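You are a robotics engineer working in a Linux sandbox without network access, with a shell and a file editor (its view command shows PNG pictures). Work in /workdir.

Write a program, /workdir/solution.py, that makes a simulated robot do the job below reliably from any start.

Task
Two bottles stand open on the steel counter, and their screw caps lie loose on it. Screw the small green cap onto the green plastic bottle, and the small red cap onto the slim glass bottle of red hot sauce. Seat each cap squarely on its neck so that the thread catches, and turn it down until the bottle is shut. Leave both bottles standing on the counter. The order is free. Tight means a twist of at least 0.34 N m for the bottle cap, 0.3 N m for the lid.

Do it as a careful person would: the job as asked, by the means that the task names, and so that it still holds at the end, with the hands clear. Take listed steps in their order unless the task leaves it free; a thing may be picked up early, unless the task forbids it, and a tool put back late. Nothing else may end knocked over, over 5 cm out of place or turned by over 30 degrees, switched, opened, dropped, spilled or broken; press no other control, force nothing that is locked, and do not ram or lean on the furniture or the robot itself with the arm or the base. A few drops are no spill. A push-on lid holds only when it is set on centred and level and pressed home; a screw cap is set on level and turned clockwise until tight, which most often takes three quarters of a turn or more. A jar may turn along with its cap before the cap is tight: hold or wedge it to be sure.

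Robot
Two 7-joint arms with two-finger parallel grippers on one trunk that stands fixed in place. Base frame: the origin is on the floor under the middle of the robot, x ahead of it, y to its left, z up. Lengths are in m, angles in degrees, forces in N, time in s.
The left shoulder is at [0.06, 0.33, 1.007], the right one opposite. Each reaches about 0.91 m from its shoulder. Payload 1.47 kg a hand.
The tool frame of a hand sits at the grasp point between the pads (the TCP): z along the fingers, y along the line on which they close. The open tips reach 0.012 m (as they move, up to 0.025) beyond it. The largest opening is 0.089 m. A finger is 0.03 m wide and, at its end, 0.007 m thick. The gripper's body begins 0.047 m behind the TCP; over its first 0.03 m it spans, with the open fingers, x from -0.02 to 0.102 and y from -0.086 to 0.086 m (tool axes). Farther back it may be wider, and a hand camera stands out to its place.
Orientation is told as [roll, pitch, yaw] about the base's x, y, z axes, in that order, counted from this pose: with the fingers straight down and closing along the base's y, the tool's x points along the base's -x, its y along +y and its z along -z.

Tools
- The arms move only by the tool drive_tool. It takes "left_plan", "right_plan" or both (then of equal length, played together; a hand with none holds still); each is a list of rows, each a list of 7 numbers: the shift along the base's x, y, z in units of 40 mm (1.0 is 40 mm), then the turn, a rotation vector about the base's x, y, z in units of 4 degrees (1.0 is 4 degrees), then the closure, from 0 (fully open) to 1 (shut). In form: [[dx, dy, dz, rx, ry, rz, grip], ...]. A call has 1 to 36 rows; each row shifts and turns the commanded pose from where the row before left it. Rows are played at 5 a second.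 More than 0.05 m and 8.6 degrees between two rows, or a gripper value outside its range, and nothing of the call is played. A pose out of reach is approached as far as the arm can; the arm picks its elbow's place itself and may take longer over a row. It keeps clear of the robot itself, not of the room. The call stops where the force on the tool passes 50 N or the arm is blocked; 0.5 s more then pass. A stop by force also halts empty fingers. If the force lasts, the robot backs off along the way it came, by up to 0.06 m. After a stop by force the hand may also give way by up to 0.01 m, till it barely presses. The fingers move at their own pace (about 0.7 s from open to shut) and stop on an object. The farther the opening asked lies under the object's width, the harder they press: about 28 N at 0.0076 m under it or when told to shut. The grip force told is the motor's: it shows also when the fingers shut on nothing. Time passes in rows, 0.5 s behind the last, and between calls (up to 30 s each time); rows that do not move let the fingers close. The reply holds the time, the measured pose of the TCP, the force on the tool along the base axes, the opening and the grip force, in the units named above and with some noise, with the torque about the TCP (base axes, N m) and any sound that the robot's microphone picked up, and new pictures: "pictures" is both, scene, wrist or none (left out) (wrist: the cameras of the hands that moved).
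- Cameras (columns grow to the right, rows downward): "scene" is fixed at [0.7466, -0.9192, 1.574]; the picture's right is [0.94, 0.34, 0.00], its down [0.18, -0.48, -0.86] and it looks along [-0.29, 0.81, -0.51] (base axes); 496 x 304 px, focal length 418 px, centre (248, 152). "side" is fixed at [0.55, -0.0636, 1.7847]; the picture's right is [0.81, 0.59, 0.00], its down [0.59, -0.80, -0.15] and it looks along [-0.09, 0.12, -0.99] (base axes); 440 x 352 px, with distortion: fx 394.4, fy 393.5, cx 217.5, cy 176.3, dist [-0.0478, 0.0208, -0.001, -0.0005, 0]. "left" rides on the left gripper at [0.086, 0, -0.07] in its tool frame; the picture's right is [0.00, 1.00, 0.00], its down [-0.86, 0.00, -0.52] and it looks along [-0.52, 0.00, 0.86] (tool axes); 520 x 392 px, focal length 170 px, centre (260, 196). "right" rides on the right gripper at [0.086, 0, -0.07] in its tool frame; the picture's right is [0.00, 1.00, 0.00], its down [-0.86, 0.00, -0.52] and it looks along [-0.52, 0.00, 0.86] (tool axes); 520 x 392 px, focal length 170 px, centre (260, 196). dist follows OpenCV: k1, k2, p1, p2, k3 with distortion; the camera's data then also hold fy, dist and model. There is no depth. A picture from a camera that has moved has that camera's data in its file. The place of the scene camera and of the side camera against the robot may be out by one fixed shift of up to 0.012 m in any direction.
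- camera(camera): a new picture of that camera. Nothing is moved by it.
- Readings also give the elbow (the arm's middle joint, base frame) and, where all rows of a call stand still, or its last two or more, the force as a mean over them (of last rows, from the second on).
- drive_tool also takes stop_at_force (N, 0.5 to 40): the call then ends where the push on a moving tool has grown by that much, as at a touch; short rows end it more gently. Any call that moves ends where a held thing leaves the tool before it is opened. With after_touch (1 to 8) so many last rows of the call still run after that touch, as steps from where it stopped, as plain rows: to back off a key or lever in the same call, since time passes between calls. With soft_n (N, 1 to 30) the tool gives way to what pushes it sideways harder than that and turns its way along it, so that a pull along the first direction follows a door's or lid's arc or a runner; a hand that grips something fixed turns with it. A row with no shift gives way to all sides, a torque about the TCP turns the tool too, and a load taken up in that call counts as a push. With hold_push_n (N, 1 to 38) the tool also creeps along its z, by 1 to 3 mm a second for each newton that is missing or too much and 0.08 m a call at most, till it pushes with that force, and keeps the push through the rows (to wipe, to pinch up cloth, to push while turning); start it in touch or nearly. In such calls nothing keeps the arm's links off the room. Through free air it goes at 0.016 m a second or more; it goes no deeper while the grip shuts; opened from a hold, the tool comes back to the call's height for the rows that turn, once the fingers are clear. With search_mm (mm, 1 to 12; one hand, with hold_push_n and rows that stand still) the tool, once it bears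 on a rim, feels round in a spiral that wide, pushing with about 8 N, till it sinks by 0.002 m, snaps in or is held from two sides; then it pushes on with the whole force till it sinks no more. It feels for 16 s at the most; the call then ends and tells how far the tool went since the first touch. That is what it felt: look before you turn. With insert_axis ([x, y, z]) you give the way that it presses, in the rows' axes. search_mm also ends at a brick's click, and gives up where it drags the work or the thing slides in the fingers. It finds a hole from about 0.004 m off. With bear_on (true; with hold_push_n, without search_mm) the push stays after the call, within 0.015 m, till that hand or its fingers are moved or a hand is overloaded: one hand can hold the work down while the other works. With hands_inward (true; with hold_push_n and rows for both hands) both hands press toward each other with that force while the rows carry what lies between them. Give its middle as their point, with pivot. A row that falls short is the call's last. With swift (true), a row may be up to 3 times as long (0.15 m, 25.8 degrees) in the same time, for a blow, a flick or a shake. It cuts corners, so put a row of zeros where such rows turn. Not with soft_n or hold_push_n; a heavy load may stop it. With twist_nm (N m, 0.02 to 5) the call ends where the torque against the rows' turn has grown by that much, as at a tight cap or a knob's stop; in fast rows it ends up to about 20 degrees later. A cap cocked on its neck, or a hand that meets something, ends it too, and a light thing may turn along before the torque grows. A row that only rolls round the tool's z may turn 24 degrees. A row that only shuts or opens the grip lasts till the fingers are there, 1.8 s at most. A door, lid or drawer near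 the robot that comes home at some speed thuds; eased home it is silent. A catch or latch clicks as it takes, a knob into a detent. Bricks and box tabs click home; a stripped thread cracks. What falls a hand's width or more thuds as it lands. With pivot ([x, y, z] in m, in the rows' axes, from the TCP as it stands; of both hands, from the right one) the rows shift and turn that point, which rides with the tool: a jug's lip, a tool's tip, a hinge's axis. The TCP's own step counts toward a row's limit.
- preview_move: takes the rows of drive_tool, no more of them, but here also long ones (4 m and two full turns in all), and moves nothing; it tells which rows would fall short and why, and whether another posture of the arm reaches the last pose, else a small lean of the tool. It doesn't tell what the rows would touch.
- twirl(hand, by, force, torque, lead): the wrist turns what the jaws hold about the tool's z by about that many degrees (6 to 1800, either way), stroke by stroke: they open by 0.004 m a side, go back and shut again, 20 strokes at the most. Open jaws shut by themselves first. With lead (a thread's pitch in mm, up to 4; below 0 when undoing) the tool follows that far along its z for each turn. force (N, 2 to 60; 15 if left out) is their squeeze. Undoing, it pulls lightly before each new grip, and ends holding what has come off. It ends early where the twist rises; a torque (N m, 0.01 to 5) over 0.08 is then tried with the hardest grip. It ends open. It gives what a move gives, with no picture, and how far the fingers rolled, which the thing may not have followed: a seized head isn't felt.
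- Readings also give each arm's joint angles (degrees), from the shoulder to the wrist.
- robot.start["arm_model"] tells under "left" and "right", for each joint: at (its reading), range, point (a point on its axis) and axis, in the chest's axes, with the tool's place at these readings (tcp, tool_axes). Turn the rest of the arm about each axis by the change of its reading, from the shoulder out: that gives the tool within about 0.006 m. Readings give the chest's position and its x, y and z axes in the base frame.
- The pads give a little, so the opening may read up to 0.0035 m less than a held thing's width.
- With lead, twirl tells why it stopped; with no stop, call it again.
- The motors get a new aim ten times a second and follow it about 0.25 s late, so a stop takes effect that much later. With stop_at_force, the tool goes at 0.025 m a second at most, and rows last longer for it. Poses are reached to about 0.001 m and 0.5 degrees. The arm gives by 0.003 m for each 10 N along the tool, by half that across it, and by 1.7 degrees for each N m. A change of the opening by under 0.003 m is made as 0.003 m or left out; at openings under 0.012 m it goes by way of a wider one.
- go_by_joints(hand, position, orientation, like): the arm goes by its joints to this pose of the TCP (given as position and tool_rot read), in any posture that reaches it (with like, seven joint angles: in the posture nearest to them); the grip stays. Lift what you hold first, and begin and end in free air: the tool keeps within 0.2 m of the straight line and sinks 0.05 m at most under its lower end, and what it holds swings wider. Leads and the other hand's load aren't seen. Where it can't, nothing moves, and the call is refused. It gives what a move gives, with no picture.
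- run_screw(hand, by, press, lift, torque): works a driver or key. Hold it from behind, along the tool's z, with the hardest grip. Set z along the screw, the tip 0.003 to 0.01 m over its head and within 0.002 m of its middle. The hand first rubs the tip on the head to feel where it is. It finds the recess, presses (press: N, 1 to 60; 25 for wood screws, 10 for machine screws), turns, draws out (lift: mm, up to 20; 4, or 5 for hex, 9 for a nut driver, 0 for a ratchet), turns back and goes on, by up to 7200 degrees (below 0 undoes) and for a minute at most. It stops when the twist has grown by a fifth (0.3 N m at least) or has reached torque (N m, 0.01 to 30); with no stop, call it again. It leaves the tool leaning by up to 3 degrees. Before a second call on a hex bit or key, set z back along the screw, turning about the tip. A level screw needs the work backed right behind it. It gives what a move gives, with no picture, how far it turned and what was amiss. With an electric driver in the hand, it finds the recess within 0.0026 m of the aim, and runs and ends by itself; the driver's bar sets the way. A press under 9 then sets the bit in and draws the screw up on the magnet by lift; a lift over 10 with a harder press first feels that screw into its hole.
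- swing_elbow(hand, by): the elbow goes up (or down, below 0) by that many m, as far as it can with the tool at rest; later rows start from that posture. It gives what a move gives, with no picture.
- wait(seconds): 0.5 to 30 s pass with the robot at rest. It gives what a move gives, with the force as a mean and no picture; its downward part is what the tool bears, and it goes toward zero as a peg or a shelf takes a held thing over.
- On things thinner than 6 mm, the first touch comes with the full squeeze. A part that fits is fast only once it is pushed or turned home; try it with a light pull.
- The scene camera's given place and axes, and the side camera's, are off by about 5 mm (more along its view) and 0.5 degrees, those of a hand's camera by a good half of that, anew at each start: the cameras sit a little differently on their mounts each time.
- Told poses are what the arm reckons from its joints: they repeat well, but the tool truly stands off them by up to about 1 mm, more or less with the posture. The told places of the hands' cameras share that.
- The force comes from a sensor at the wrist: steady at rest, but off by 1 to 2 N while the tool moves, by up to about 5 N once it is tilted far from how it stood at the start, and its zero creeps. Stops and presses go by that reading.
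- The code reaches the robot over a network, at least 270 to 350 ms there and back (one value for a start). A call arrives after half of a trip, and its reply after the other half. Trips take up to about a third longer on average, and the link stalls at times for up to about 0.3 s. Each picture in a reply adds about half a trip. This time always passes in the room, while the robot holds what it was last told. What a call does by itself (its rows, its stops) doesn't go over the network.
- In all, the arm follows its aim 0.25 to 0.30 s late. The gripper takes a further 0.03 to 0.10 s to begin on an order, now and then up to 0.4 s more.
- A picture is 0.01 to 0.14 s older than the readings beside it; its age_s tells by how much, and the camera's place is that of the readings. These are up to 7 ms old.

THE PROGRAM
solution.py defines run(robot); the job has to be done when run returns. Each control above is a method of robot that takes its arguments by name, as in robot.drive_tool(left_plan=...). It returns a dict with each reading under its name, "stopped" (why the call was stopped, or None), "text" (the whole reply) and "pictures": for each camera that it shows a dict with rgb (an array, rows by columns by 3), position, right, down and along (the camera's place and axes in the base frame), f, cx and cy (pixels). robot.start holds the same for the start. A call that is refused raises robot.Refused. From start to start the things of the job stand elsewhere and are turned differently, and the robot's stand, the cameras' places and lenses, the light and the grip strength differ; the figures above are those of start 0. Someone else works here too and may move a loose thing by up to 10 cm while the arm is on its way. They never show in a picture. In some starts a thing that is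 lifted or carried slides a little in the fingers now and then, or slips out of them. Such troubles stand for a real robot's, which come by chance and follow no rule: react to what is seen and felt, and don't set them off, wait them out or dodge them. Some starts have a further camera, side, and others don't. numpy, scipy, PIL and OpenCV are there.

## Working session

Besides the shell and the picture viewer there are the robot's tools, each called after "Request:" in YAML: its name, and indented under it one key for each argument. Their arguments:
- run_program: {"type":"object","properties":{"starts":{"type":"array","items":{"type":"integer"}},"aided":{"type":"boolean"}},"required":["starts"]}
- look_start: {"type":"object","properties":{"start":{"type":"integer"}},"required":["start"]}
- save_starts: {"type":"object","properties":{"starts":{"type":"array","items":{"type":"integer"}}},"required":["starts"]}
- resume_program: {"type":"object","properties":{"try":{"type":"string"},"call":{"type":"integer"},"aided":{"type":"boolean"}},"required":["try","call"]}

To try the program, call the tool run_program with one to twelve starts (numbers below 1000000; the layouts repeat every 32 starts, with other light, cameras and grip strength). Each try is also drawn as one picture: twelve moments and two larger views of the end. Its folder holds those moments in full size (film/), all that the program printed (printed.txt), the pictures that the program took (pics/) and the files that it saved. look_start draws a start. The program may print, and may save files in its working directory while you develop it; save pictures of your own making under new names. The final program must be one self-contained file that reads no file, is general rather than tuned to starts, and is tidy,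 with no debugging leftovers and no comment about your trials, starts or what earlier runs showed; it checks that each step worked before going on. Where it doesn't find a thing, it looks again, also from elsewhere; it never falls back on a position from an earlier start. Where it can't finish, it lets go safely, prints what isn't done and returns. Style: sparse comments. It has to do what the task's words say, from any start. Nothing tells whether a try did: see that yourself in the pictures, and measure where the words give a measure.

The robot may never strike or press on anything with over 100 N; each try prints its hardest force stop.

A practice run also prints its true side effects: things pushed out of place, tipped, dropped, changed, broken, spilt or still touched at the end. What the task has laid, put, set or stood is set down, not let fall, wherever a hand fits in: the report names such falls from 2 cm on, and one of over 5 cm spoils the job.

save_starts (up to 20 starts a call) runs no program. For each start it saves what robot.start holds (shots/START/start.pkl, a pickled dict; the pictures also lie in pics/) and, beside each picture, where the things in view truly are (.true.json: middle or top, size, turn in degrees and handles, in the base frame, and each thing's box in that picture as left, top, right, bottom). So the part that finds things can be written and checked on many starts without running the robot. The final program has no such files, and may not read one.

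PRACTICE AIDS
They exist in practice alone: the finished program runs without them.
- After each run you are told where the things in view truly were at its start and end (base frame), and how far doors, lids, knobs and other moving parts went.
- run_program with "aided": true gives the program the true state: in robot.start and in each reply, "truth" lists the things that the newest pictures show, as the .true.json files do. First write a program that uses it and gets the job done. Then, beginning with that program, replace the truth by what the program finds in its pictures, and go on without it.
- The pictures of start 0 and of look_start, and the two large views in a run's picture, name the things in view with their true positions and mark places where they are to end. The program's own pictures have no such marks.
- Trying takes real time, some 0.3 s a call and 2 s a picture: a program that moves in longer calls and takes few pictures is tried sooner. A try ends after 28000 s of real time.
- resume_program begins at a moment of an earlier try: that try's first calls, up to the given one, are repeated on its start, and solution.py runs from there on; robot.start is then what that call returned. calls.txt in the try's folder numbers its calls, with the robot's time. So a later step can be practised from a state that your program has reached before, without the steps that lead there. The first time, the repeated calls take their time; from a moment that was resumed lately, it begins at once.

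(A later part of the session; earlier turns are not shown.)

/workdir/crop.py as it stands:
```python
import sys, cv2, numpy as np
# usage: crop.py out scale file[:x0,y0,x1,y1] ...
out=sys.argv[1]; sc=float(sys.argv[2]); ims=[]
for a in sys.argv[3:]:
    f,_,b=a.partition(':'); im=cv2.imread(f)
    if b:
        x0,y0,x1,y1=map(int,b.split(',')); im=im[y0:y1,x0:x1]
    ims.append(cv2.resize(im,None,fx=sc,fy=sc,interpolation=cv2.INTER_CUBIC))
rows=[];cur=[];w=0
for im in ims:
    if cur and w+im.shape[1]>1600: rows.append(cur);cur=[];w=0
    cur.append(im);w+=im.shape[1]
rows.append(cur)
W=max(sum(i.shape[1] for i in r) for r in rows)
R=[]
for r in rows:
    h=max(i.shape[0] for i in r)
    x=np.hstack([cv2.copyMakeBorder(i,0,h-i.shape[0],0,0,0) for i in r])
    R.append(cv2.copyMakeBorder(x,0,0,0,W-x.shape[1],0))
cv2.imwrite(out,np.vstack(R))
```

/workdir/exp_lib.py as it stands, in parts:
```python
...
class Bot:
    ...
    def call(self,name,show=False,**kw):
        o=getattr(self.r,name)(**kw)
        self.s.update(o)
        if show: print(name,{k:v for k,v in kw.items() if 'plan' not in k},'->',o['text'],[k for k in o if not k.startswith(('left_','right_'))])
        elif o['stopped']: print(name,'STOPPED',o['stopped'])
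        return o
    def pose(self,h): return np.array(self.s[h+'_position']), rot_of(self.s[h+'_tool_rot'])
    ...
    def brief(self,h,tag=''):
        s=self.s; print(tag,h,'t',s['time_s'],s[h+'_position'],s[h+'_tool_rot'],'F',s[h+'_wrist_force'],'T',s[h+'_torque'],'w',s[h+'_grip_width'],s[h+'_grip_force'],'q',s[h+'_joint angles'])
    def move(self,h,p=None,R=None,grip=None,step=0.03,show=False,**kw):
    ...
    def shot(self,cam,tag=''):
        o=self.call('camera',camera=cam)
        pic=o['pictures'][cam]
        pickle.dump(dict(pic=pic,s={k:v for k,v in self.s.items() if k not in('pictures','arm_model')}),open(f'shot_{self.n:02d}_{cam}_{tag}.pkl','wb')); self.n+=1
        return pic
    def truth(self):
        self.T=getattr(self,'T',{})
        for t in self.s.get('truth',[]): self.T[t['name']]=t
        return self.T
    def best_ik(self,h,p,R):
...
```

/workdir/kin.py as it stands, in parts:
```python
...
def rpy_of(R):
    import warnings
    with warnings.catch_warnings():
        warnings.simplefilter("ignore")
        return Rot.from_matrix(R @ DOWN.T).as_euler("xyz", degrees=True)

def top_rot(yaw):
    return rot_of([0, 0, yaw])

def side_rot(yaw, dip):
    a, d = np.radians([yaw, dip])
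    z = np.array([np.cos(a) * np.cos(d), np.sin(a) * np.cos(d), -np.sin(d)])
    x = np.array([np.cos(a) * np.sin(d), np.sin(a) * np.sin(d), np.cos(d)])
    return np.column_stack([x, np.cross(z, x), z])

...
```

View /workdir/runs/003_start0/film.png

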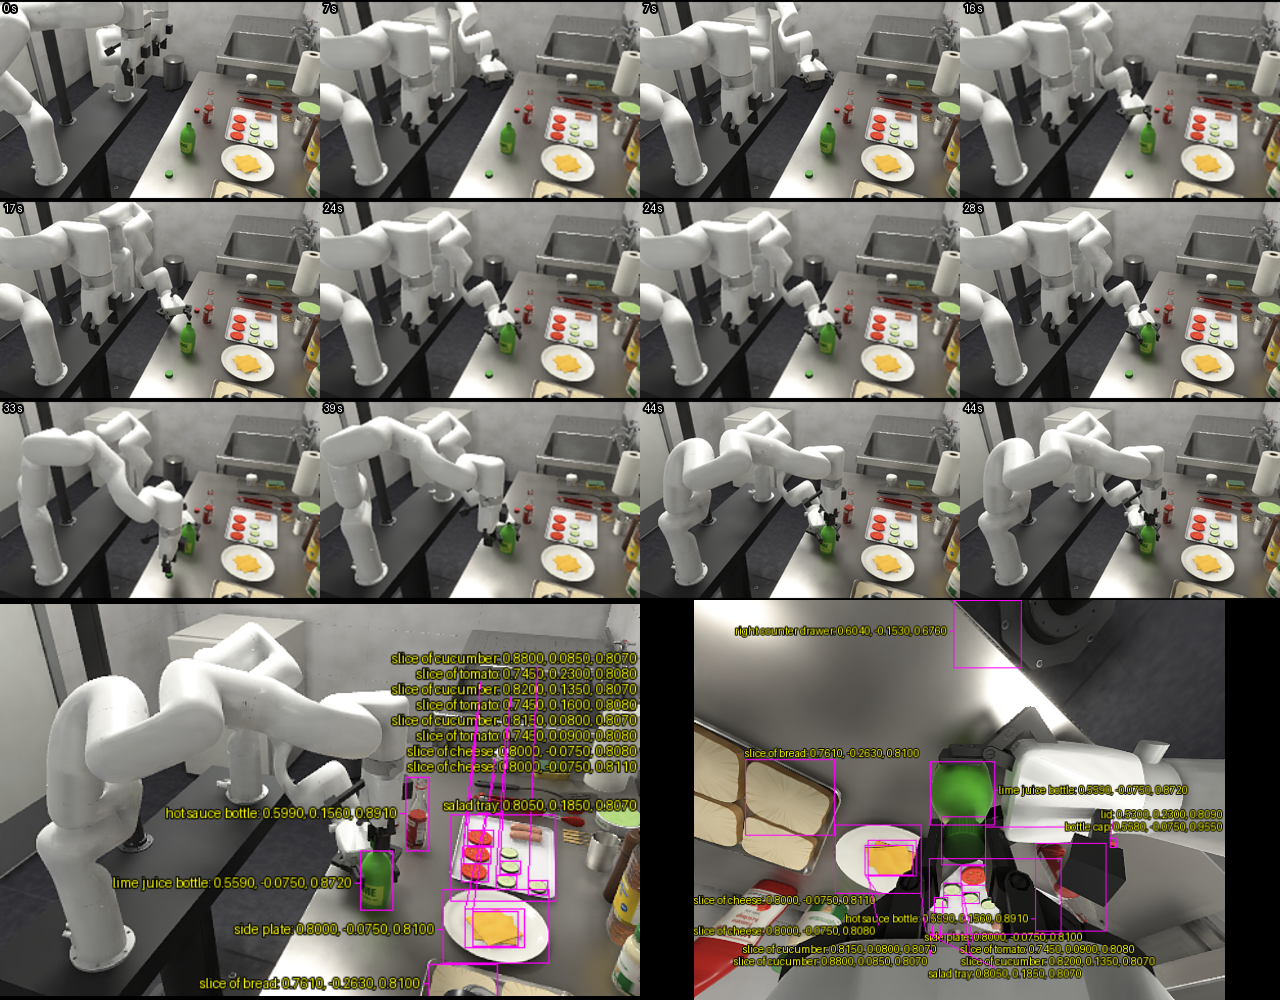

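```bash
cd /workdir; P=runs/003_start0/pics; python3 crop.py v/a.png 1 $P/008_left.png $P/012_left.png $P/017_left.png $P/020_right.png $P/023_right.png $P/027_right.png $P/030_right.png $P/032_right.png $P/033_left.png
```

```text
(no output)
```

View /workdir/v/a.png

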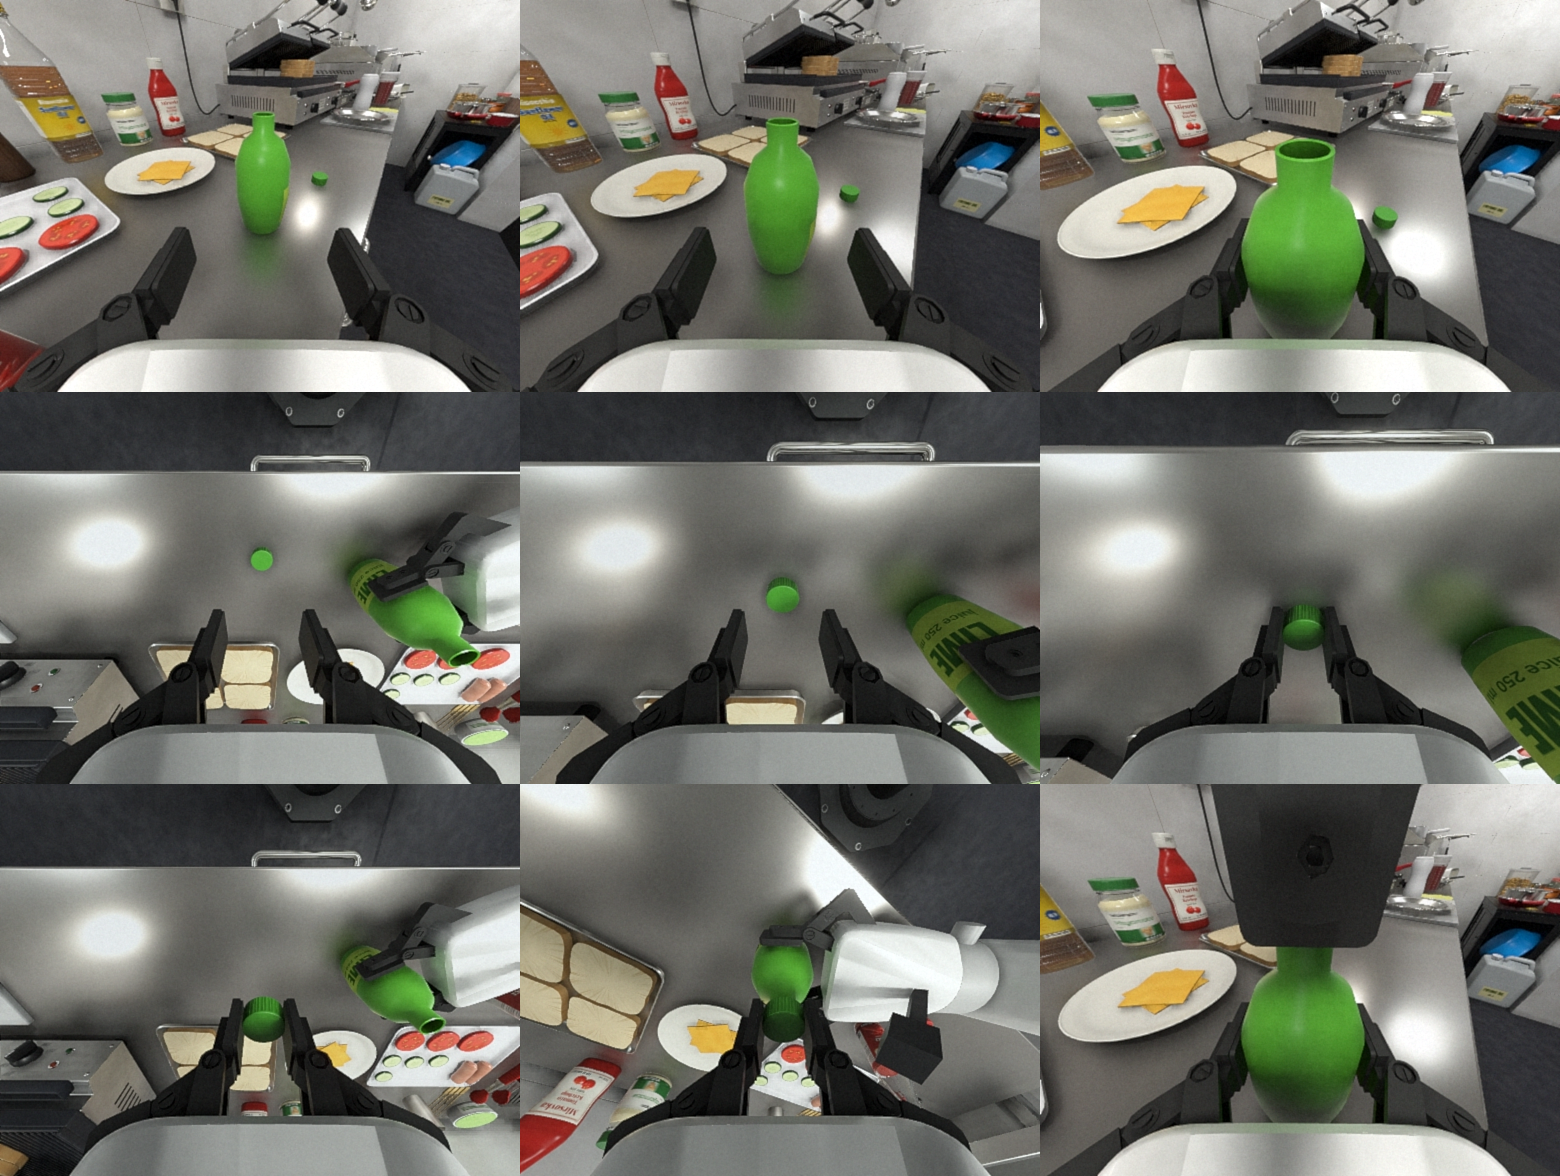

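```bash
cd /workdir; cat >> exp_lib.py <<'E'
    def tr(self,*names):
        T=self.truth()
        for n in names:
            t=T.get(n,{}); print('    ',n,t.get('centre'),t.get('yaw'),t.get('tilt'),{k:v for k,v in t.items() if k not in('name','centre','yaw','tilt','size','box')})
def short(o):
    print('   ',{k:v for k,v in o.items() if k not in('text','truth','pictures') and not k.startswith(('left_','right_','chest'))})
E
cat > e2.py <<'E'

def run(robot):
    b=Bot(robot); b.grip={'left':0.33,'right':1}
    N=('bottle cap','lime juice bottle')
    b.tr(*N)
    o=b.move('left',grip=1); b.brief('left'); b.tr(*N)
    p,R=b.pose('right')
    o=b.move('right',p-0.03*Z,step=0.002,stop_at_force=4); short(o); b.brief('right'); b.tr(*N)
    b.shot('left'); b.shot('right')
    for k in range(8):
        o=b.call('twirl',hand='right',by=120,force=15,torque=0.42,lead=3); short(o); b.brief('right'); b.brief('left'); b.tr(*N)
        if k==0: print(o['text'])
        if o['stopped']: break
    print(o['text'])
    b.shot('left'); b.shot('right')
E
cat kin.py exp_lib.py e2.py > solution.py
```

```text
(no output)
```

Request:
resume_program:
  try: "runs/003_start0"
  call: 29
  aided: true

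```text
start 0: the program ran to its end; ended at 79 s after 9 calls; force stops 1, the hardest at 50 N; side effects: lime bottle is still touched; picture: runs/004_start0/film.png
truly, at the start (base frame, m): lime juice bottle middle [0.559, -0.075, 0.871], turned -28.0 degrees; hot sauce bottle middle [0.599, 0.156, 0.891], turned -52.0 degrees; lid middle [0.53, 0.23, 0.809], turned 180.0 degrees; bottle cap middle [0.53, -0.23, 0.808], turned 180.0 degrees
truly, at the end (base frame, m): lime juice bottle middle [0.56, -0.075, 0.871], turned -29.0 degrees; hot sauce bottle middle [0.599, 0.156, 0.891], turned -52.0 degrees; bottle cap middle [0.56, -0.075, 0.938], turned -48.0 degrees; right counter drawer middle [0.604, -0.153, 0.676], slid to 0.0 (shut 0.0, open 0.38); slice of cheese middle [0.8, -0.075, 0.811]; slice of cheese middle [0.8, -0.075, 0.808]; side plate middle [0.8, -0.075, 0.81], turned 180.0 degrees; slice of tomato middle [0.745, 0.09, 0.808], turned 180.0 degrees; slice of bread middle [0.761, -0.263, 0.81]; slice of cucumber middle [0.815, 0.08, 0.807], turned 180.0 degrees; slice of tomato middle [0.745, 0.16, 0.808], turned -140.0 degrees; lid middle [0.53, 0.23, 0.809], turned 180.0 degrees; slice of cucumber middle [0.82, 0.135, 0.807], turned -130.0 degrees; slice of tomato middle [0.745, 0.23, 0.808], turned -100.0 degrees; slice of cucumber middle [0.88, 0.085, 0.807], turned -30.0 degrees; salad tray middle [0.805, 0.185, 0.807], turned 180.0 degrees
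truly, parts that move: right counter drawer slides from 0 (shut) to 380 (open) mm: 0 at the start, 0 to 0 on the way, 0 at the end
 0.1
right_joint angles: [2.0, 19.6, 29.2, 96.0, -10.1, 66.9, -61.2]
right_elbow: [0.1998, -0.2989, 1.2681]
chest position: [0.0002, 0.0, 1.0069]
chest axes: [[1.0, 0.0, 0.0], [0.0, 1.0, 0.0], [0.0, 0.0, 1.0]]
stops so far: 1, the hardest at 50 N
fingers rolled: 120.0
strokes: 2
    {'stopped': None, 'time_s': 66.0, 'stops so far': '1, the hardest at 50 N', 'fingers rolled': 120.0, 'strokes': 2}
 right t 66.0 [0.5579, -0.0746, 0.957] [-0.2, 0.2, 154.7] F [0.1, 0.2, -0.1] T [-0.03, 0.03, 0.0] w 0.0428 0.1 q [15.8, 17.8, 13.2, 96.4, -4.4, 66.1, 55.4]
 left t 66.0 [0.5594, -0.0752, 0.8752] [6.4, 85.2, 131.2] F [-0.7, -0.1, -0.1] T [-0.16, -0.03, 0.06] w 0.0634 27.2 q [76.4, 38.9, -45.1, 126.3, 161.7, 70.2, -146.8]
     bottle cap [0.559, -0.075, 0.939] -25.0 0 {'foot_top_z': [0.931, 0.947]}
     lime juice bottle [0.559, -0.075, 0.872] -28.0 0 {'foot_top_z': [0.8, 0.943]}
twirl STOPPED the twist at the wrist rose to the torque asked for
    {'stopped': 'the twist at the wrist rose to the torque asked for', 'time_s': 78.2, 'stops so far': '1, the hardest at 50 N', 'fingers rolled': 11.0, 'strokes': 2}
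 right t 78.2 [0.5581, -0.0741, 0.957] [-0.1, 0.2, 134.0] F [-0.2, 0.0, -0.1] T [0.0, -0.03, 0.0] w 0.0428 0.0 q [18.2, 17.8, 10.5, 96.1, -3.6, 66.2, 75.6]
 left t 78.2 [0.5594, -0.0749, 0.8752] [5.8, 85.1, 130.6] F [-0.7, 0.3, -0.1] T [-0.13, -0.04, 0.02] w 0.0634 26.7 q [76.4, 38.9, -45.1, 126.3, 161.6, 70.1, -146.9]
     bottle cap [0.56, -0.075, 0.938] -48.0 0 {'foot_top_z': [0.93, 0.946]}
     lime juice bottle [0.56, -0.075, 0.871] -29.0 0 {'foot_top_z': [0.8, 0.943]}
time_s: 78.2
left_position: [0.5594, -0.0749, 0.8752]
left_tool_rot: [5.8, 85.1, 130.6]
left_wrist_force: [-0.7, 0.3, -0.1]
left_mean force: [-0.89, 0.0, 0.03]
left_torque: [-0.13, -0.04, 0.02]
left_grip_width: 0.0634
left_grip_force: 26.7
left_joint angles: [76.4, 38.9, -45.1, 126.3, 161.6, 70.1, -146.9]
left_elbow: [0.1459, 0.132, 1.2119]
right_position: [0.5581, -0.0741, 0.957]
right_tool_rot: [-0.1, 0.2, 134.0]
right_wrist_force: [-0.2, 0.0, -0.1]
right_mean force: [0.05, 0.26, -0.15]
right_torque: [0.0, -0.03, 0.0]
right_grip_width: 0.0428
right_grip_force: 0.0
right_joint angles: [18.2, 17.8, 10.5, 96.1, -3.6, 66.2, 75.6]
right_elbow: [0.1891, -0.278, 1.2701]
chest position: [0.0002, 0.0, 1.0069]
chest axes: [[1.0, 0.0, 0.0], [0.0, 1.0, 0.0], [0.0, 0.0, 1.0]]
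stops so far: 1, the hardest at 50 N
fingers rolled: 11.0
strokes: 2
stopped: the twist at the wrist rose to the torque asked for
```

```bash
cd /workdir; head -12 runs/004_start0/printed.txt | cut -c1-400; P=runs/004_start0/pics; ls $P; python3 crop.py v/a.png 1 $(ls $P/*.png | tail -4)
```

```text
     bottle cap [0.558, -0.075, 0.955] -145.0 0 {'foot_top_z': [0.947, 0.963]}
     lime juice bottle [0.559, -0.075, 0.872] -27.0 0 {'foot_top_z': [0.8, 0.943]}
 left t 45.4 [0.5594, -0.0748, 0.8755] [-0.4, 85.3, 124.4] F [-0.5, 0.8, -0.1] T [-0.11, -0.08, 0.0] w 0.0634 27.5 q [76.6, 39.0, -45.3, 126.4, 161.8, 70.3, -147.3]
     bottle cap [0.558, -0.075, 0.955] -145.0 0 {'foot_top_z': [0.947, 0.963]}
     lime juice bottle [0.559, -0.075, 0.871] -27.0 0 {'foot_top_z': [0.8, 0.943]}
drive_tool STOPPED stopped in row 10 (right hand): the force on the tool changed by as much as was asked; the commanded pose now lies on the row's line, as far along as the tool got
    {'stopped': "stopped in row 10 (right hand): the force on the tool changed by as much as was asked; the commanded pose now lies on the row's line, as far along as the tool got", 'time_s': 48.3, "right joints allow a turn about the tool's z of": [360.0, -20.0], 'stops so far': '1, the hardest at 50 N', 'stopped in row 10 (right hand)': "the force on the tool changed by as much as was asked; the
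 right t 48.3 [0.5597, -0.0738, 0.9588] [-0.2, -0.2, 35.0] F [0.3, -0.1, 0.5] T [0.01, -0.04, 0.0] w 0.0288 27.7 q [-12.5, 24.7, 48.1, 94.9, -19.6, 69.0, -174.9]
     bottle cap [0.559, -0.075, 0.941] -145.0 0 {'foot_top_z': [0.933, 0.95]}
     lime juice bottle [0.559, -0.075, 0.872] -28.0 0 {'foot_top_z': [0.8, 0.943]}
    {'stopped': None, 'time_s': 57.9, 'stops so far': '1, the hardest at 50 N', 'fingers rolled': 120.0, 'strokes': 2}
 right t 57.9 [0.559, -0.076, 0.9584] [0.2, 0.2, -85.1] F [-0.1, 0.1, -0.1] T [-0.02, -0.02, 0.0] w 0.0428 0.1 q [2.0, 19.6, 29.2, 96.0, -10.1, 66.9, -61.2]
036_scene.json
036_scene.png
039_left.json
039_left.png
040_right.json
040_right.png
048_left.json
048_left.png
049_right.json
049_right.png
```

View /workdir/v/a.png

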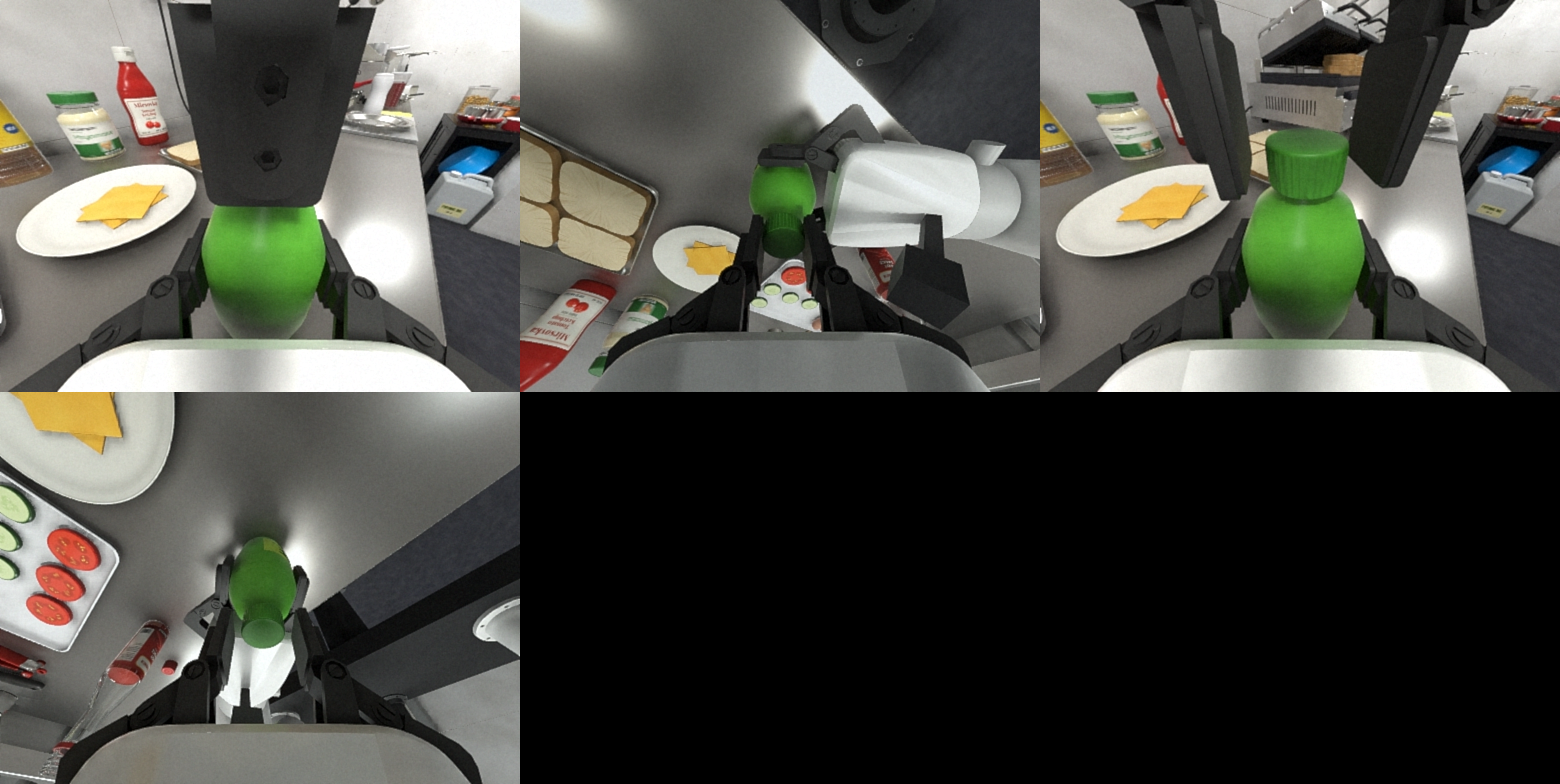

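```bash
cd /workdir; cat runs/004_start0/calls.txt | tail -10; cat >> exp_lib.py <<'E'
def turn(b,h,deg,grip=1,n=1,**kw):
    rows=[[0,0,0,0,0,-deg/4/n,grip]]*n+[[0,0,0,0,0,0,grip]]*2
    return b.call('drive_tool',pictures='none',**{h+'_plan':rows},**kw)
E
cat > e2.py <<'E'

def run(robot):
    b=Bot(robot); b.grip={'left':1,'right':1}
    N=('bottle cap','lime juice bottle')
    o=b.move('right',grip=1); b.brief('right')
    def line():
        T=b.truth(); s=b.s
        print(s['right_tool_rot'][2], s['right_torque'][2], s['left_torque'][2], s['right_mean force'], T[N[0]]['yaw'],T[N[1]]['yaw'],T[N[0]]['foot_top_z'],[(k,v) for k,v in o.items() if 'sound' in k or 'hear' in k])
    for k in range(8):
        o=turn(b,'right',-2); line()
    print()
    for k in range(30):
        o=turn(b,'right',2); line()
    print(o['text'][-300:])
E
cat kin.py exp_lib.py e2.py > solution.py
```

```text
29 43.9 s camera
30 45.4 s drive_tool
31 48.3 s drive_tool
32 48.7 s camera
33 49.2 s camera
34 57.9 s twirl
35 66.0 s twirl
36 78.2 s twirl
37 78.6 s camera
38 79.1 s camera
```

Request:
resume_program:
  try: "runs/004_start0"
  call: 38
  aided: true

```text
start 0: the program ran to its end; ended at 136 s after 39 calls; force stops 0; side effects: lime bottle is still touched; lime bottle/cap is still touched; picture: runs/005_start0/film.png
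truly, at the start (base frame, m): lime juice bottle middle [0.559, -0.075, 0.871], turned -28.0 degrees; hot sauce bottle middle [0.599, 0.156, 0.891], turned -52.0 degrees; lid middle [0.53, 0.23, 0.809], turned 180.0 degrees; bottle cap middle [0.53, -0.23, 0.808], turned 180.0 degrees
truly, at the end (base frame, m): lime juice bottle middle [0.559, -0.077, 0.872], turned -31.0 degrees; hot sauce bottle middle [0.599, 0.156, 0.891], turned -52.0 degrees; bottle cap middle [0.558, -0.077, 0.938], turned -59.0 degrees; right counter drawer middle [0.604, -0.153, 0.676], slid to 0.0 (shut 0.0, open 0.38); slice of cheese middle [0.8, -0.075, 0.811]; slice of cheese middle [0.8, -0.075, 0.808]; side plate middle [0.8, -0.075, 0.81], turned 180.0 degrees; slice of tomato middle [0.745, 0.09, 0.808], turned 180.0 degrees; slice of bread middle [0.761, -0.263, 0.81]; slice of cucumber middle [0.815, 0.08, 0.807], turned 180.0 degrees; slice of tomato middle [0.745, 0.16, 0.808], turned -140.0 degrees; lid middle [0.53, 0.23, 0.809], turned 180.0 degrees; slice of cucumber middle [0.82, 0.135, 0.807], turned -130.0 degrees; slice of tomato middle [0.745, 0.23, 0.808], turned -100.0 degrees; bread tray middle [0.82, -0.32, 0.807], turned 180.0 degrees; slice of cucumber middle [0.88, 0.085, 0.807], turned -30.0 degrees
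truly, parts that move: right counter drawer slides from 0 (shut) to 380 (open) mm: 0 at the start, 0 to 0 on the way, 0 at the end
2] -39.0 -28.0 [0.93, 0.946] []
145.6 -0.28 0.25 [-0.22, 0.09, -0.1] -37.0 -28.0 [0.93, 0.947] []
147.8 -0.23 0.2 [-0.18, -0.11, -0.02] -35.0 -28.0 [0.931, 0.947] []
149.9 -0.18 0.12 [-0.33, -0.23, -0.02] -33.0 -29.0 [0.931, 0.947] []

148.6 0.17 -0.23 [-0.57, -0.48, -0.02] -34.0 -29.0 [0.931, 0.947] []
146.7 0.21 -0.24 [-0.19, -0.14, -0.18] -36.0 -29.0 [0.931, 0.947] []
144.8 0.26 -0.24 [-0.06, 0.05, -0.09] -38.0 -29.0 [0.931, 0.947] []
142.7 0.32 -0.3 [0.02, 0.04, -0.22] -40.0 -29.0 [0.93, 0.947] []
140.8 0.36 -0.38 [0.02, -0.19, -0.15] -42.0 -29.0 [0.93, 0.946] []
138.8 0.41 -0.41 [0.19, -0.16, -0.07] -44.0 -30.0 [0.93, 0.946] []
137.1 0.44 -0.45 [0.21, -0.29, -0.1] -45.0 -30.0 [0.93, 0.946] []
135.1 0.5 -0.53 [0.12, -0.3, -0.04] -47.0 -30.0 [0.93, 0.946] []
133.3 0.53 -0.55 [0.1, -0.43, -0.06] -49.0 -30.0 [0.93, 0.946] []
131.1 0.57 -0.54 [0.03, -0.01, -0.1] -50.0 -30.0 [0.93, 0.946] []
129.4 0.59 -0.6 [0.07, 0.11, -0.14] -51.0 -30.0 [0.93, 0.946] []
127.4 0.6 -0.62 [0.03, 0.21, -0.1] -52.0 -30.0 [0.93, 0.946] []
125.5 0.61 -0.63 [0.07, 0.22, -0.04] -54.0 -30.0 [0.93, 0.946] []
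123.3 0.62 -0.62 [0.15, -0.08, -0.14] -56.0 -30.0 [0.93, 0.946] []
121.2 0.62 -0.59 [1.75, 0.32, -0.02] -58.0 -30.0 [0.93, 0.946] []
119.2 0.68 -0.7 [0.77, 1.32, -0.08] -58.0 -30.0 [0.93, 0.946] []
117.5 0.73 -0.71 [0.4, 1.63, 0.01] -59.0 -31.0 [0.93, 0.946] []
115.2 0.66 -0.69 [0.59, 1.3, -0.01] -59.0 -31.0 [0.93, 0.946] []
113.3 0.66 -0.65 [1.0, 1.17, 0.02] -58.0 -31.0 [0.93, 0.946] []
111.3 0.66 -0.63 [0.75, 1.8, 0.05] -59.0 -31.0 [0.93, 0.947] []
109.2 0.51 -0.51 [2.15, 2.71, 0.03] -58.0 -30.0 [0.93, 0.947] []
107.3 0.62 -0.62 [1.68, 2.54, 0.12] -58.0 -31.0 [0.93, 0.947] []
105.3 0.58 -0.6 [1.87, 2.16, 0.01] -58.0 -30.0 [0.93, 0.947] []
103.1 0.55 -0.54 [1.78, 2.29, -0.06] -58.0 -30.0 [0.93, 0.947] []
101.0 0.48 -0.48 [1.89, 2.93, -0.07] -58.0 -30.0 [0.93, 0.947] []
98.9 0.48 -0.46 [2.64, 2.69, 0.08] -58.0 -30.0 [0.93, 0.947] []
97.1 0.54 -0.56 [2.67, 3.31, 0.01] -58.0 -30.0 [0.93, 0.947] []
95.3 0.63 -0.59 [3.14, 2.68, 0.06] -59.0 -31.0 [0.93, 0.947] []
93.5 0.69 -0.66 [2.16, 2.23, 0.06] -59.0 -31.0 [0.93, 0.947] []
91.8 0.76 -0.75 [2.8, 2.13, 0.05] -59.0 -31.0 [0.93, 0.947] []
ht_joint angles: [22.8, 17.6, 5.2, 96.2, -1.9, 66.0, 116.7]
right_elbow: [0.186, -0.2721, 1.2702]
right joints allow a turn about the tool's z of: [60.0, -320.0]
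chest position: [0.0002, 0.0, 1.0069]
chest axes: [[1.0, 0.0, 0.0], [0.0, 1.0, 0.0], [0.0, 0.0, 1.0]]
stops so far: 1, the hardest at 50 N
```

```bash
cd /workdir; cat > e1.py <<'E'

def run(robot):
    b=Bot(robot)
    T=b.truth()
    N=('lid','hot sauce bottle')
    c=np.array(T['hot sauce bottle']['centre']); c[2]=0.895
    R=side_rot(10,5); z=R[:,2]
    b.move('left',[0.40,0.42,1.12])
    p=c-0.12*z+0.16*Z
    q=b.best_ik('right',p,R); print(np.degrees(q))
    b.call('go_by_joints',hand='right',position=list(p),orientation=list(rpy_of(R)),like=list(np.degrees(q))); b.brief('right')
    b.shot('right')
    b.move('right',c-0.12*z,R); b.brief('right')
    b.shot('right')
    b.move('right',c-0.06*z,R); b.brief('right')
    b.shot('right')
    b.move('right',c,R,stop_at_force=10); b.brief('right')
    b.shot('right')
    b.move('right',grip=1); b.brief('right')
    b.shot('right');b.shot('scene')
    cap=np.array(T['lid']['centre'])
    Rc=top_rot(100)
    b.move('left',cap+0.25*Z,Rc,grip=0.5); b.brief('left'); b.shot('left')
    b.move('left',cap+0.07*Z,Rc,grip=0.5,stop_at_force=5); b.brief('left'); b.shot('left')
    b.move('left',cap+0.01*Z,Rc,grip=0.5,stop_at_force=3,step=0.002); b.brief('left'); b.shot('left')
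    b.move('left',b.pose('left')[0]+0.003*Z); b.brief('left')
    b.move('left',grip=1); b.brief('left'); b.shot('left'); b.tr(*N)
    b.move('left',cap+0.22*Z,Rc); b.brief('left'); b.shot('left'); b.tr(*N)
    top=np.r_[b.truth()[N[1]]['centre'][:2],0.983]
    b.move('left',top+0.04*Z,top_rot(10)); b.brief('left'); b.shot('right'); b.shot('left'); b.tr(*N)
    b.move('left',top+0.03*Z,top_rot(10)); b.brief('left'); b.shot('right'); b.shot('scene'); b.tr(*N)
    o=b.move('left',top,top_rot(10),step=0.002,stop_at_force=4); b.brief('left'); b.tr(*N); b.shot('right')
    for k in range(8):
        o=b.call('twirl',hand='left',by=120,force=15,torque=0.42,lead=3); short(o); b.brief('left'); b.tr(*N)
        if o['stopped']: break
    b.shot('right'); b.shot('left')
    o=b.move('left',grip=1); b.brief('left')
    def line():
        T=b.truth(); s=b.s
        print(s['left_tool_rot'][2], s['left_torque'][2], s['right_torque'][2], T[N[0]]['yaw'],T[N[1]]['yaw'],T[N[0]]['foot_top_z'],[(k,v) for k,v in o.items() if 'sound' in k or 'hear' in k])
    for k in range(4):
        o=turn(b,'left',-6); line()
    print()
    for k in range(20):
        o=turn(b,'left',3); line()
E
cat kin.py exp_lib.py e1.py > solution.py
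```

```text
(no output)
```

Request:
run_program:
  starts: [0]
  aided: true

```text
start 0: the program ran to its end; ended at 114 s after 59 calls; force stops 0; side effects: hot sauce is still touched; picture: runs/006_start0/film.png
truly, at the start (base frame, m): lime juice bottle middle [0.559, -0.075, 0.871], turned -28.0 degrees; hot sauce bottle middle [0.599, 0.156, 0.891], turned -52.0 degrees; lid middle [0.53, 0.23, 0.809], turned 180.0 degrees; bottle cap middle [0.53, -0.23, 0.808], turned 180.0 degrees
truly, at the end (base frame, m): lime juice bottle middle [0.559, -0.075, 0.871], turned -28.0 degrees; hot sauce bottle middle [0.599, 0.156, 0.891], turned -52.0 degrees; lid middle [0.53, 0.23, 0.809], turned 180.0 degrees; slice of tomato middle [0.745, 0.16, 0.808], turned -140.0 degrees; slice of tomato middle [0.745, 0.09, 0.808], turned 180.0 degrees; slice of tomato middle [0.745, 0.23, 0.808], turned -100.0 degrees; salad tray middle [0.805, 0.185, 0.807], turned 180.0 degrees; slice of cucumber middle [0.815, 0.19, 0.807], turned -80.0 degrees; slice of cucumber middle [0.82, 0.135, 0.807], turned -130.0 degrees; slice of cucumber middle [0.815, 0.08, 0.807], turned 180.0 degrees; sausage middle [0.85, 0.265, 0.814]; sausage middle [0.85, 0.295, 0.814]; slice of cucumber middle [0.88, 0.085, 0.807], turned -30.0 degrees; left counter drawer middle [0.604, 0.382, 0.676], slid to 0.0 (shut 0.0, open 0.38); slice of cheese middle [0.8, -0.075, 0.811]; slice of cheese middle [0.8, -0.075, 0.808]
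truly, parts that move: left counter drawer slides from 0 (shut) to 380 (open) mm: 0 at the start, 0 to 0 on the way, 0 at the end; right counter drawer slides from 0 (shut) to 380 (open) mm: 0 at the start, 0 to 0 on the way, 0 at the end
7, -23.1, 87.0, 7.4, 75.5, -157.0]
     lid [0.53, 0.23, 0.809] 180.0 0 {'foot_top_z': [0.8, 0.818]}
     hot sauce bottle [0.599, 0.156, 0.891] -52.0 0 {'foot_top_z': [0.8, 0.983]}
drive_tool STOPPED stopped in row 6 (left hand): the force on the tool changed by as much as was asked; the commanded pose now lies on the row's line, as far along as the tool got
 left t 47.0 [0.5988, 0.156, 1.0069] [-0.1, -0.3, 9.9] F [-0.4, 0.4, 0.7] T [-0.02, -0.01, 0.0] w 0.0 21.8 q [36.8, 18.7, -22.8, 87.9, 7.4, 74.5, -157.0]
     lid [0.53, 0.23, 0.809] 180.0 0 {'foot_top_z': [0.8, 0.818]}
     hot sauce bottle [0.599, 0.156, 0.891] -52.0 0 {'foot_top_z': [0.8, 0.983]}
twirl STOPPED it turns too hard, or the strokes slip, at about 0.01 N m
    {'stopped': 'it turns too hard, or the strokes slip, at about 0.01 N m', 'time_s': 77.4, 'fingers rolled': 2.0, 'strokes': 2}
 left t 77.4 [0.5981, 0.1554, 1.0079] [-0.1, 0.3, 119.4] F [0.3, 0.8, 1.6] T [-0.02, -0.06, 0.0] w 0.013 0.1 q [43.5, 19.7, -31.2, 87.9, 10.6, 75.0, -49.5]
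     lid [0.53, 0.23, 0.809] 180.0 0 {'foot_top_z': [0.8, 0.818]}
     hot sauce bottle [0.599, 0.156, 0.891] -52.0 0 {'foot_top_z': [0.8, 0.983]}
 left t 79.6 [0.5976, 0.1551, 1.0072] [0.0, 0.2, 119.3] F [-0.7, 0.5, 1.1] T [-0.1, 0.01, 0.0] w 0.0 21.6 q [43.4, 19.9, -31.1, 87.8, 10.7, 75.1, -49.6]
drive_tool STOPPED stopped in row 3 (left hand): the held thing left the tool; the commanded pose is now the measured one
125.3 0.0 -0.21 180.0 -52.0 [0.8, 0.818] []
131.2 -0.01 -0.19 180.0 -52.0 [0.8, 0.818] []
137.2 -0.01 -0.21 180.0 -52.0 [0.8, 0.818] []
143.3 0.0 -0.21 180.0 -52.0 [0.8, 0.818] []

140.2 0.0 -0.21 180.0 -52.0 [0.8, 0.818] []
137.4 -0.01 -0.21 180.0 -52.0 [0.8, 0.818] []
134.3 -0.01 -0.22 180.0 -52.0 [0.8, 0.818] []
131.5 0.0 -0.2 180.0 -52.0 [0.8, 0.818] []
128.3 0.0 -0.2 180.0 -52.0 [0.8, 0.818] []
125.4 0.0 -0.2 180.0 -52.0 [0.8, 0.818] []
122.3 -0.01 -0.2 180.0 -52.0 [0.8, 0.818] []
119.5 0.0 -0.21 180.0 -52.0 [0.8, 0.818] []
116.1 -0.01 -0.19 180.0 -52.0 [0.8, 0.818] []
113.3 0.0 -0.18 180.0 -52.0 [0.8, 0.818] []
110.5 0.0 -0.2 180.0 -52.0 [0.8, 0.818] []
107.4 0.0 -0.19 180.0 -52.0 [0.8, 0.818] []
104.2 0.0 -0.15 180.0 -52.0 [0.8, 0.818] []
101.4 0.0 -0.19 180.0 -52.0 [0.8, 0.818] []
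98.4 0.0 -0.2 180.0 -52.0 [0.8, 0.818] []
95.3 0.0 -0.18 180.0 -52.0 [0.8, 0.818] []
92.2 0.0 -0.19 180.0 -52.0 [0.8, 0.818] []
89.4 0.0 -0.21 180.0 -52.0 [0.8, 0.818] []
86.5 0.0 -0.17 180.0 -52.0 [0.8, 0.818] []
83.3 0.0 -0.21 180.0 -52.0 [0.8, 0.818] []
```

```bash
cd /workdir; head -20 runs/006_start0/printed.txt | cut -c1-300; P=runs/006_start0/pics; ls $P | grep png | tr '\n' ' '; python3 crop.py v/a.png 1 $(ls $P/*.png | sed -n '5,13p')
```

```text
[  88.8018   10.343   -28.3411  118.5371 -109.08     53.746   133.9064]
 right t 8.8 [0.4813, 0.1352, 1.0659] [0.0, 85.1, -169.9] F [-0.1, 1.3, 0.1] T [-0.02, 0.02, -0.18] w 0.0889 0.0 q [83.4, 9.7, -22.6, 118.8, -109.9, 54.6, 133.7]
 right t 11.3 [0.4814, 0.1359, 0.9049] [-0.3, 85.1, -170.6] F [-0.4, 1.4, 0.2] T [-0.02, 0.03, -0.2] w 0.0889 0.1 q [83.5, 30.3, -21.7, 118.5, -114.2, 59.3, 155.6]
 right t 13.1 [0.5406, 0.1454, 0.9004] [0.9, 84.7, -169.0] F [-0.3, 1.2, 0.2] T [-0.02, 0.03, -0.18] w 0.0889 0.0 q [78.6, 36.6, -24.4, 109.2, -117.6, 52.2, 156.3]
 right t 16.8 [0.598, 0.1561, 0.8952] [-0.5, 85.2, -170.4] F [-0.2, 1.3, 0.3] T [-0.03, 0.04, -0.2] w 0.0889 0.0 q [71.9, 43.7, -24.0, 98.0, -119.7, 47.4, 156.0]
 right t 19.2 [0.598, 0.1557, 0.8951] [-0.2, 85.2, -170.1] F [-0.3, 1.1, 0.2] T [-0.02, 0.02, -0.17] w 0.0454 28.3 q [71.9, 43.7, -24.0, 98.1, -119.7, 47.4, 156.0]
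 left t 24.1 [0.5304, 0.2293, 1.0603] [0.1, 0.0, 99.9] F [0.1, -0.4, -0.1] T [0.03, 0.0, 0.01] w 0.0439 0.0 q [45.3, 0.3, -33.4, 101.3, 0.2, 78.5, -68.2]
drive_tool STOPPED stopped in row 6 (left hand): the force on the tool changed by as much as was asked; the commanded pose now lies on the row's line, as far along as the tool got
 left t 31.0 [0.53, 0.2307, 0.9342] [0.0, 0.5, 100.0] F [0.7, 0.9, 0.7] T [-0.14, 0.06, 0.06] w 0.0439 0.0 q [43.0, 4.5, -32.0, 118.0, 3.4, 58.1, -70.7]
drive_tool STOPPED stopped in row 2 (left hand): the force on the tool changed by as much as was asked (hand on the other arm); the commanded pose now lies on the row's line, as far along as the tool got
 left t 32.8 [0.5309, 0.2304, 0.9346] [-0.3, 0.4, 100.2] F [0.1, 0.2, 0.5] T [-0.07, -0.01, 0.02] w 0.0439 0.1 q [43.0, 4.5, -31.9, 118.0, 3.2, 57.8, -70.3]
 left t 34.3 [0.5294, 0.2298, 0.9376] [-0.2, -0.1, 100.2] F [-0.3, 0.1, -0.1] T [-0.02, -0.04, -0.01] w 0.0443 0.0 q [43.2, 4.2, -31.8, 117.7, 2.4, 58.6, -69.6]
 left t 35.7 [0.5295, 0.2299, 0.9376] [-0.2, -0.1, 100.2] F [-0.2, 0.3, -0.1] T [-0.04, -0.03, -0.01] w 0.0 23.1 q [43.2, 4.2, -31.8, 117.7, 2.4, 58.6, -69.6]
     lid [0.53, 0.23, 0.809] 180.0 0 {'foot_top_z': [0.8, 0.818]}
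     hot sauce bottle [0.599, 0.156, 0.892] -52.0 0 {'foot_top_z': [0.8, 0.983]}
 left t 37.9 [0.53, 0.23, 1.0296] [0.0, 0.1, 99.6] F [-0.2, -0.1, -0.1] T [0.01, -0.02, 0.0] w 0.0 22.7 q [42.5, 0.3, -30.6, 106.3, 0.3, 73.4, -68.6]
     lid [0.53, 0.23, 0.809] 180.0 0 {'foot_top_z': [0.8, 0.818]}
     hot sauce bottle [0.599, 0.156, 0.891] -52.0 0 {'foot_top_z': [0.8, 0.983]}
 left t 42.0 [0.5992, 0.156, 1.0226] [0.3, 0.3, 10.3] F [-0.3, 0.1, 0.1] T [-0.02, -0.05, 0.0] w 0.0 22.6 q [36.8, 19.4, -23.3, 84.4, 7.6, 78.2, -156.7]
     lid [0.53, 0.23, 0.809] 180.0 0 {'foot_top_z': [0.8, 0.818]}
000_left.png 000_right.png 000_scene.png 000_side.png 004_right.png 006_right.png 008_right.png 011_right.png 013_right.png 014_scene.png 016_left.png 019_left.png 021_left.png 024_left.png 027_left.png 030_right.png 031_left.png 033_right.png 034_scene.png 036_right.png 039_right.png 040_left.png 
```

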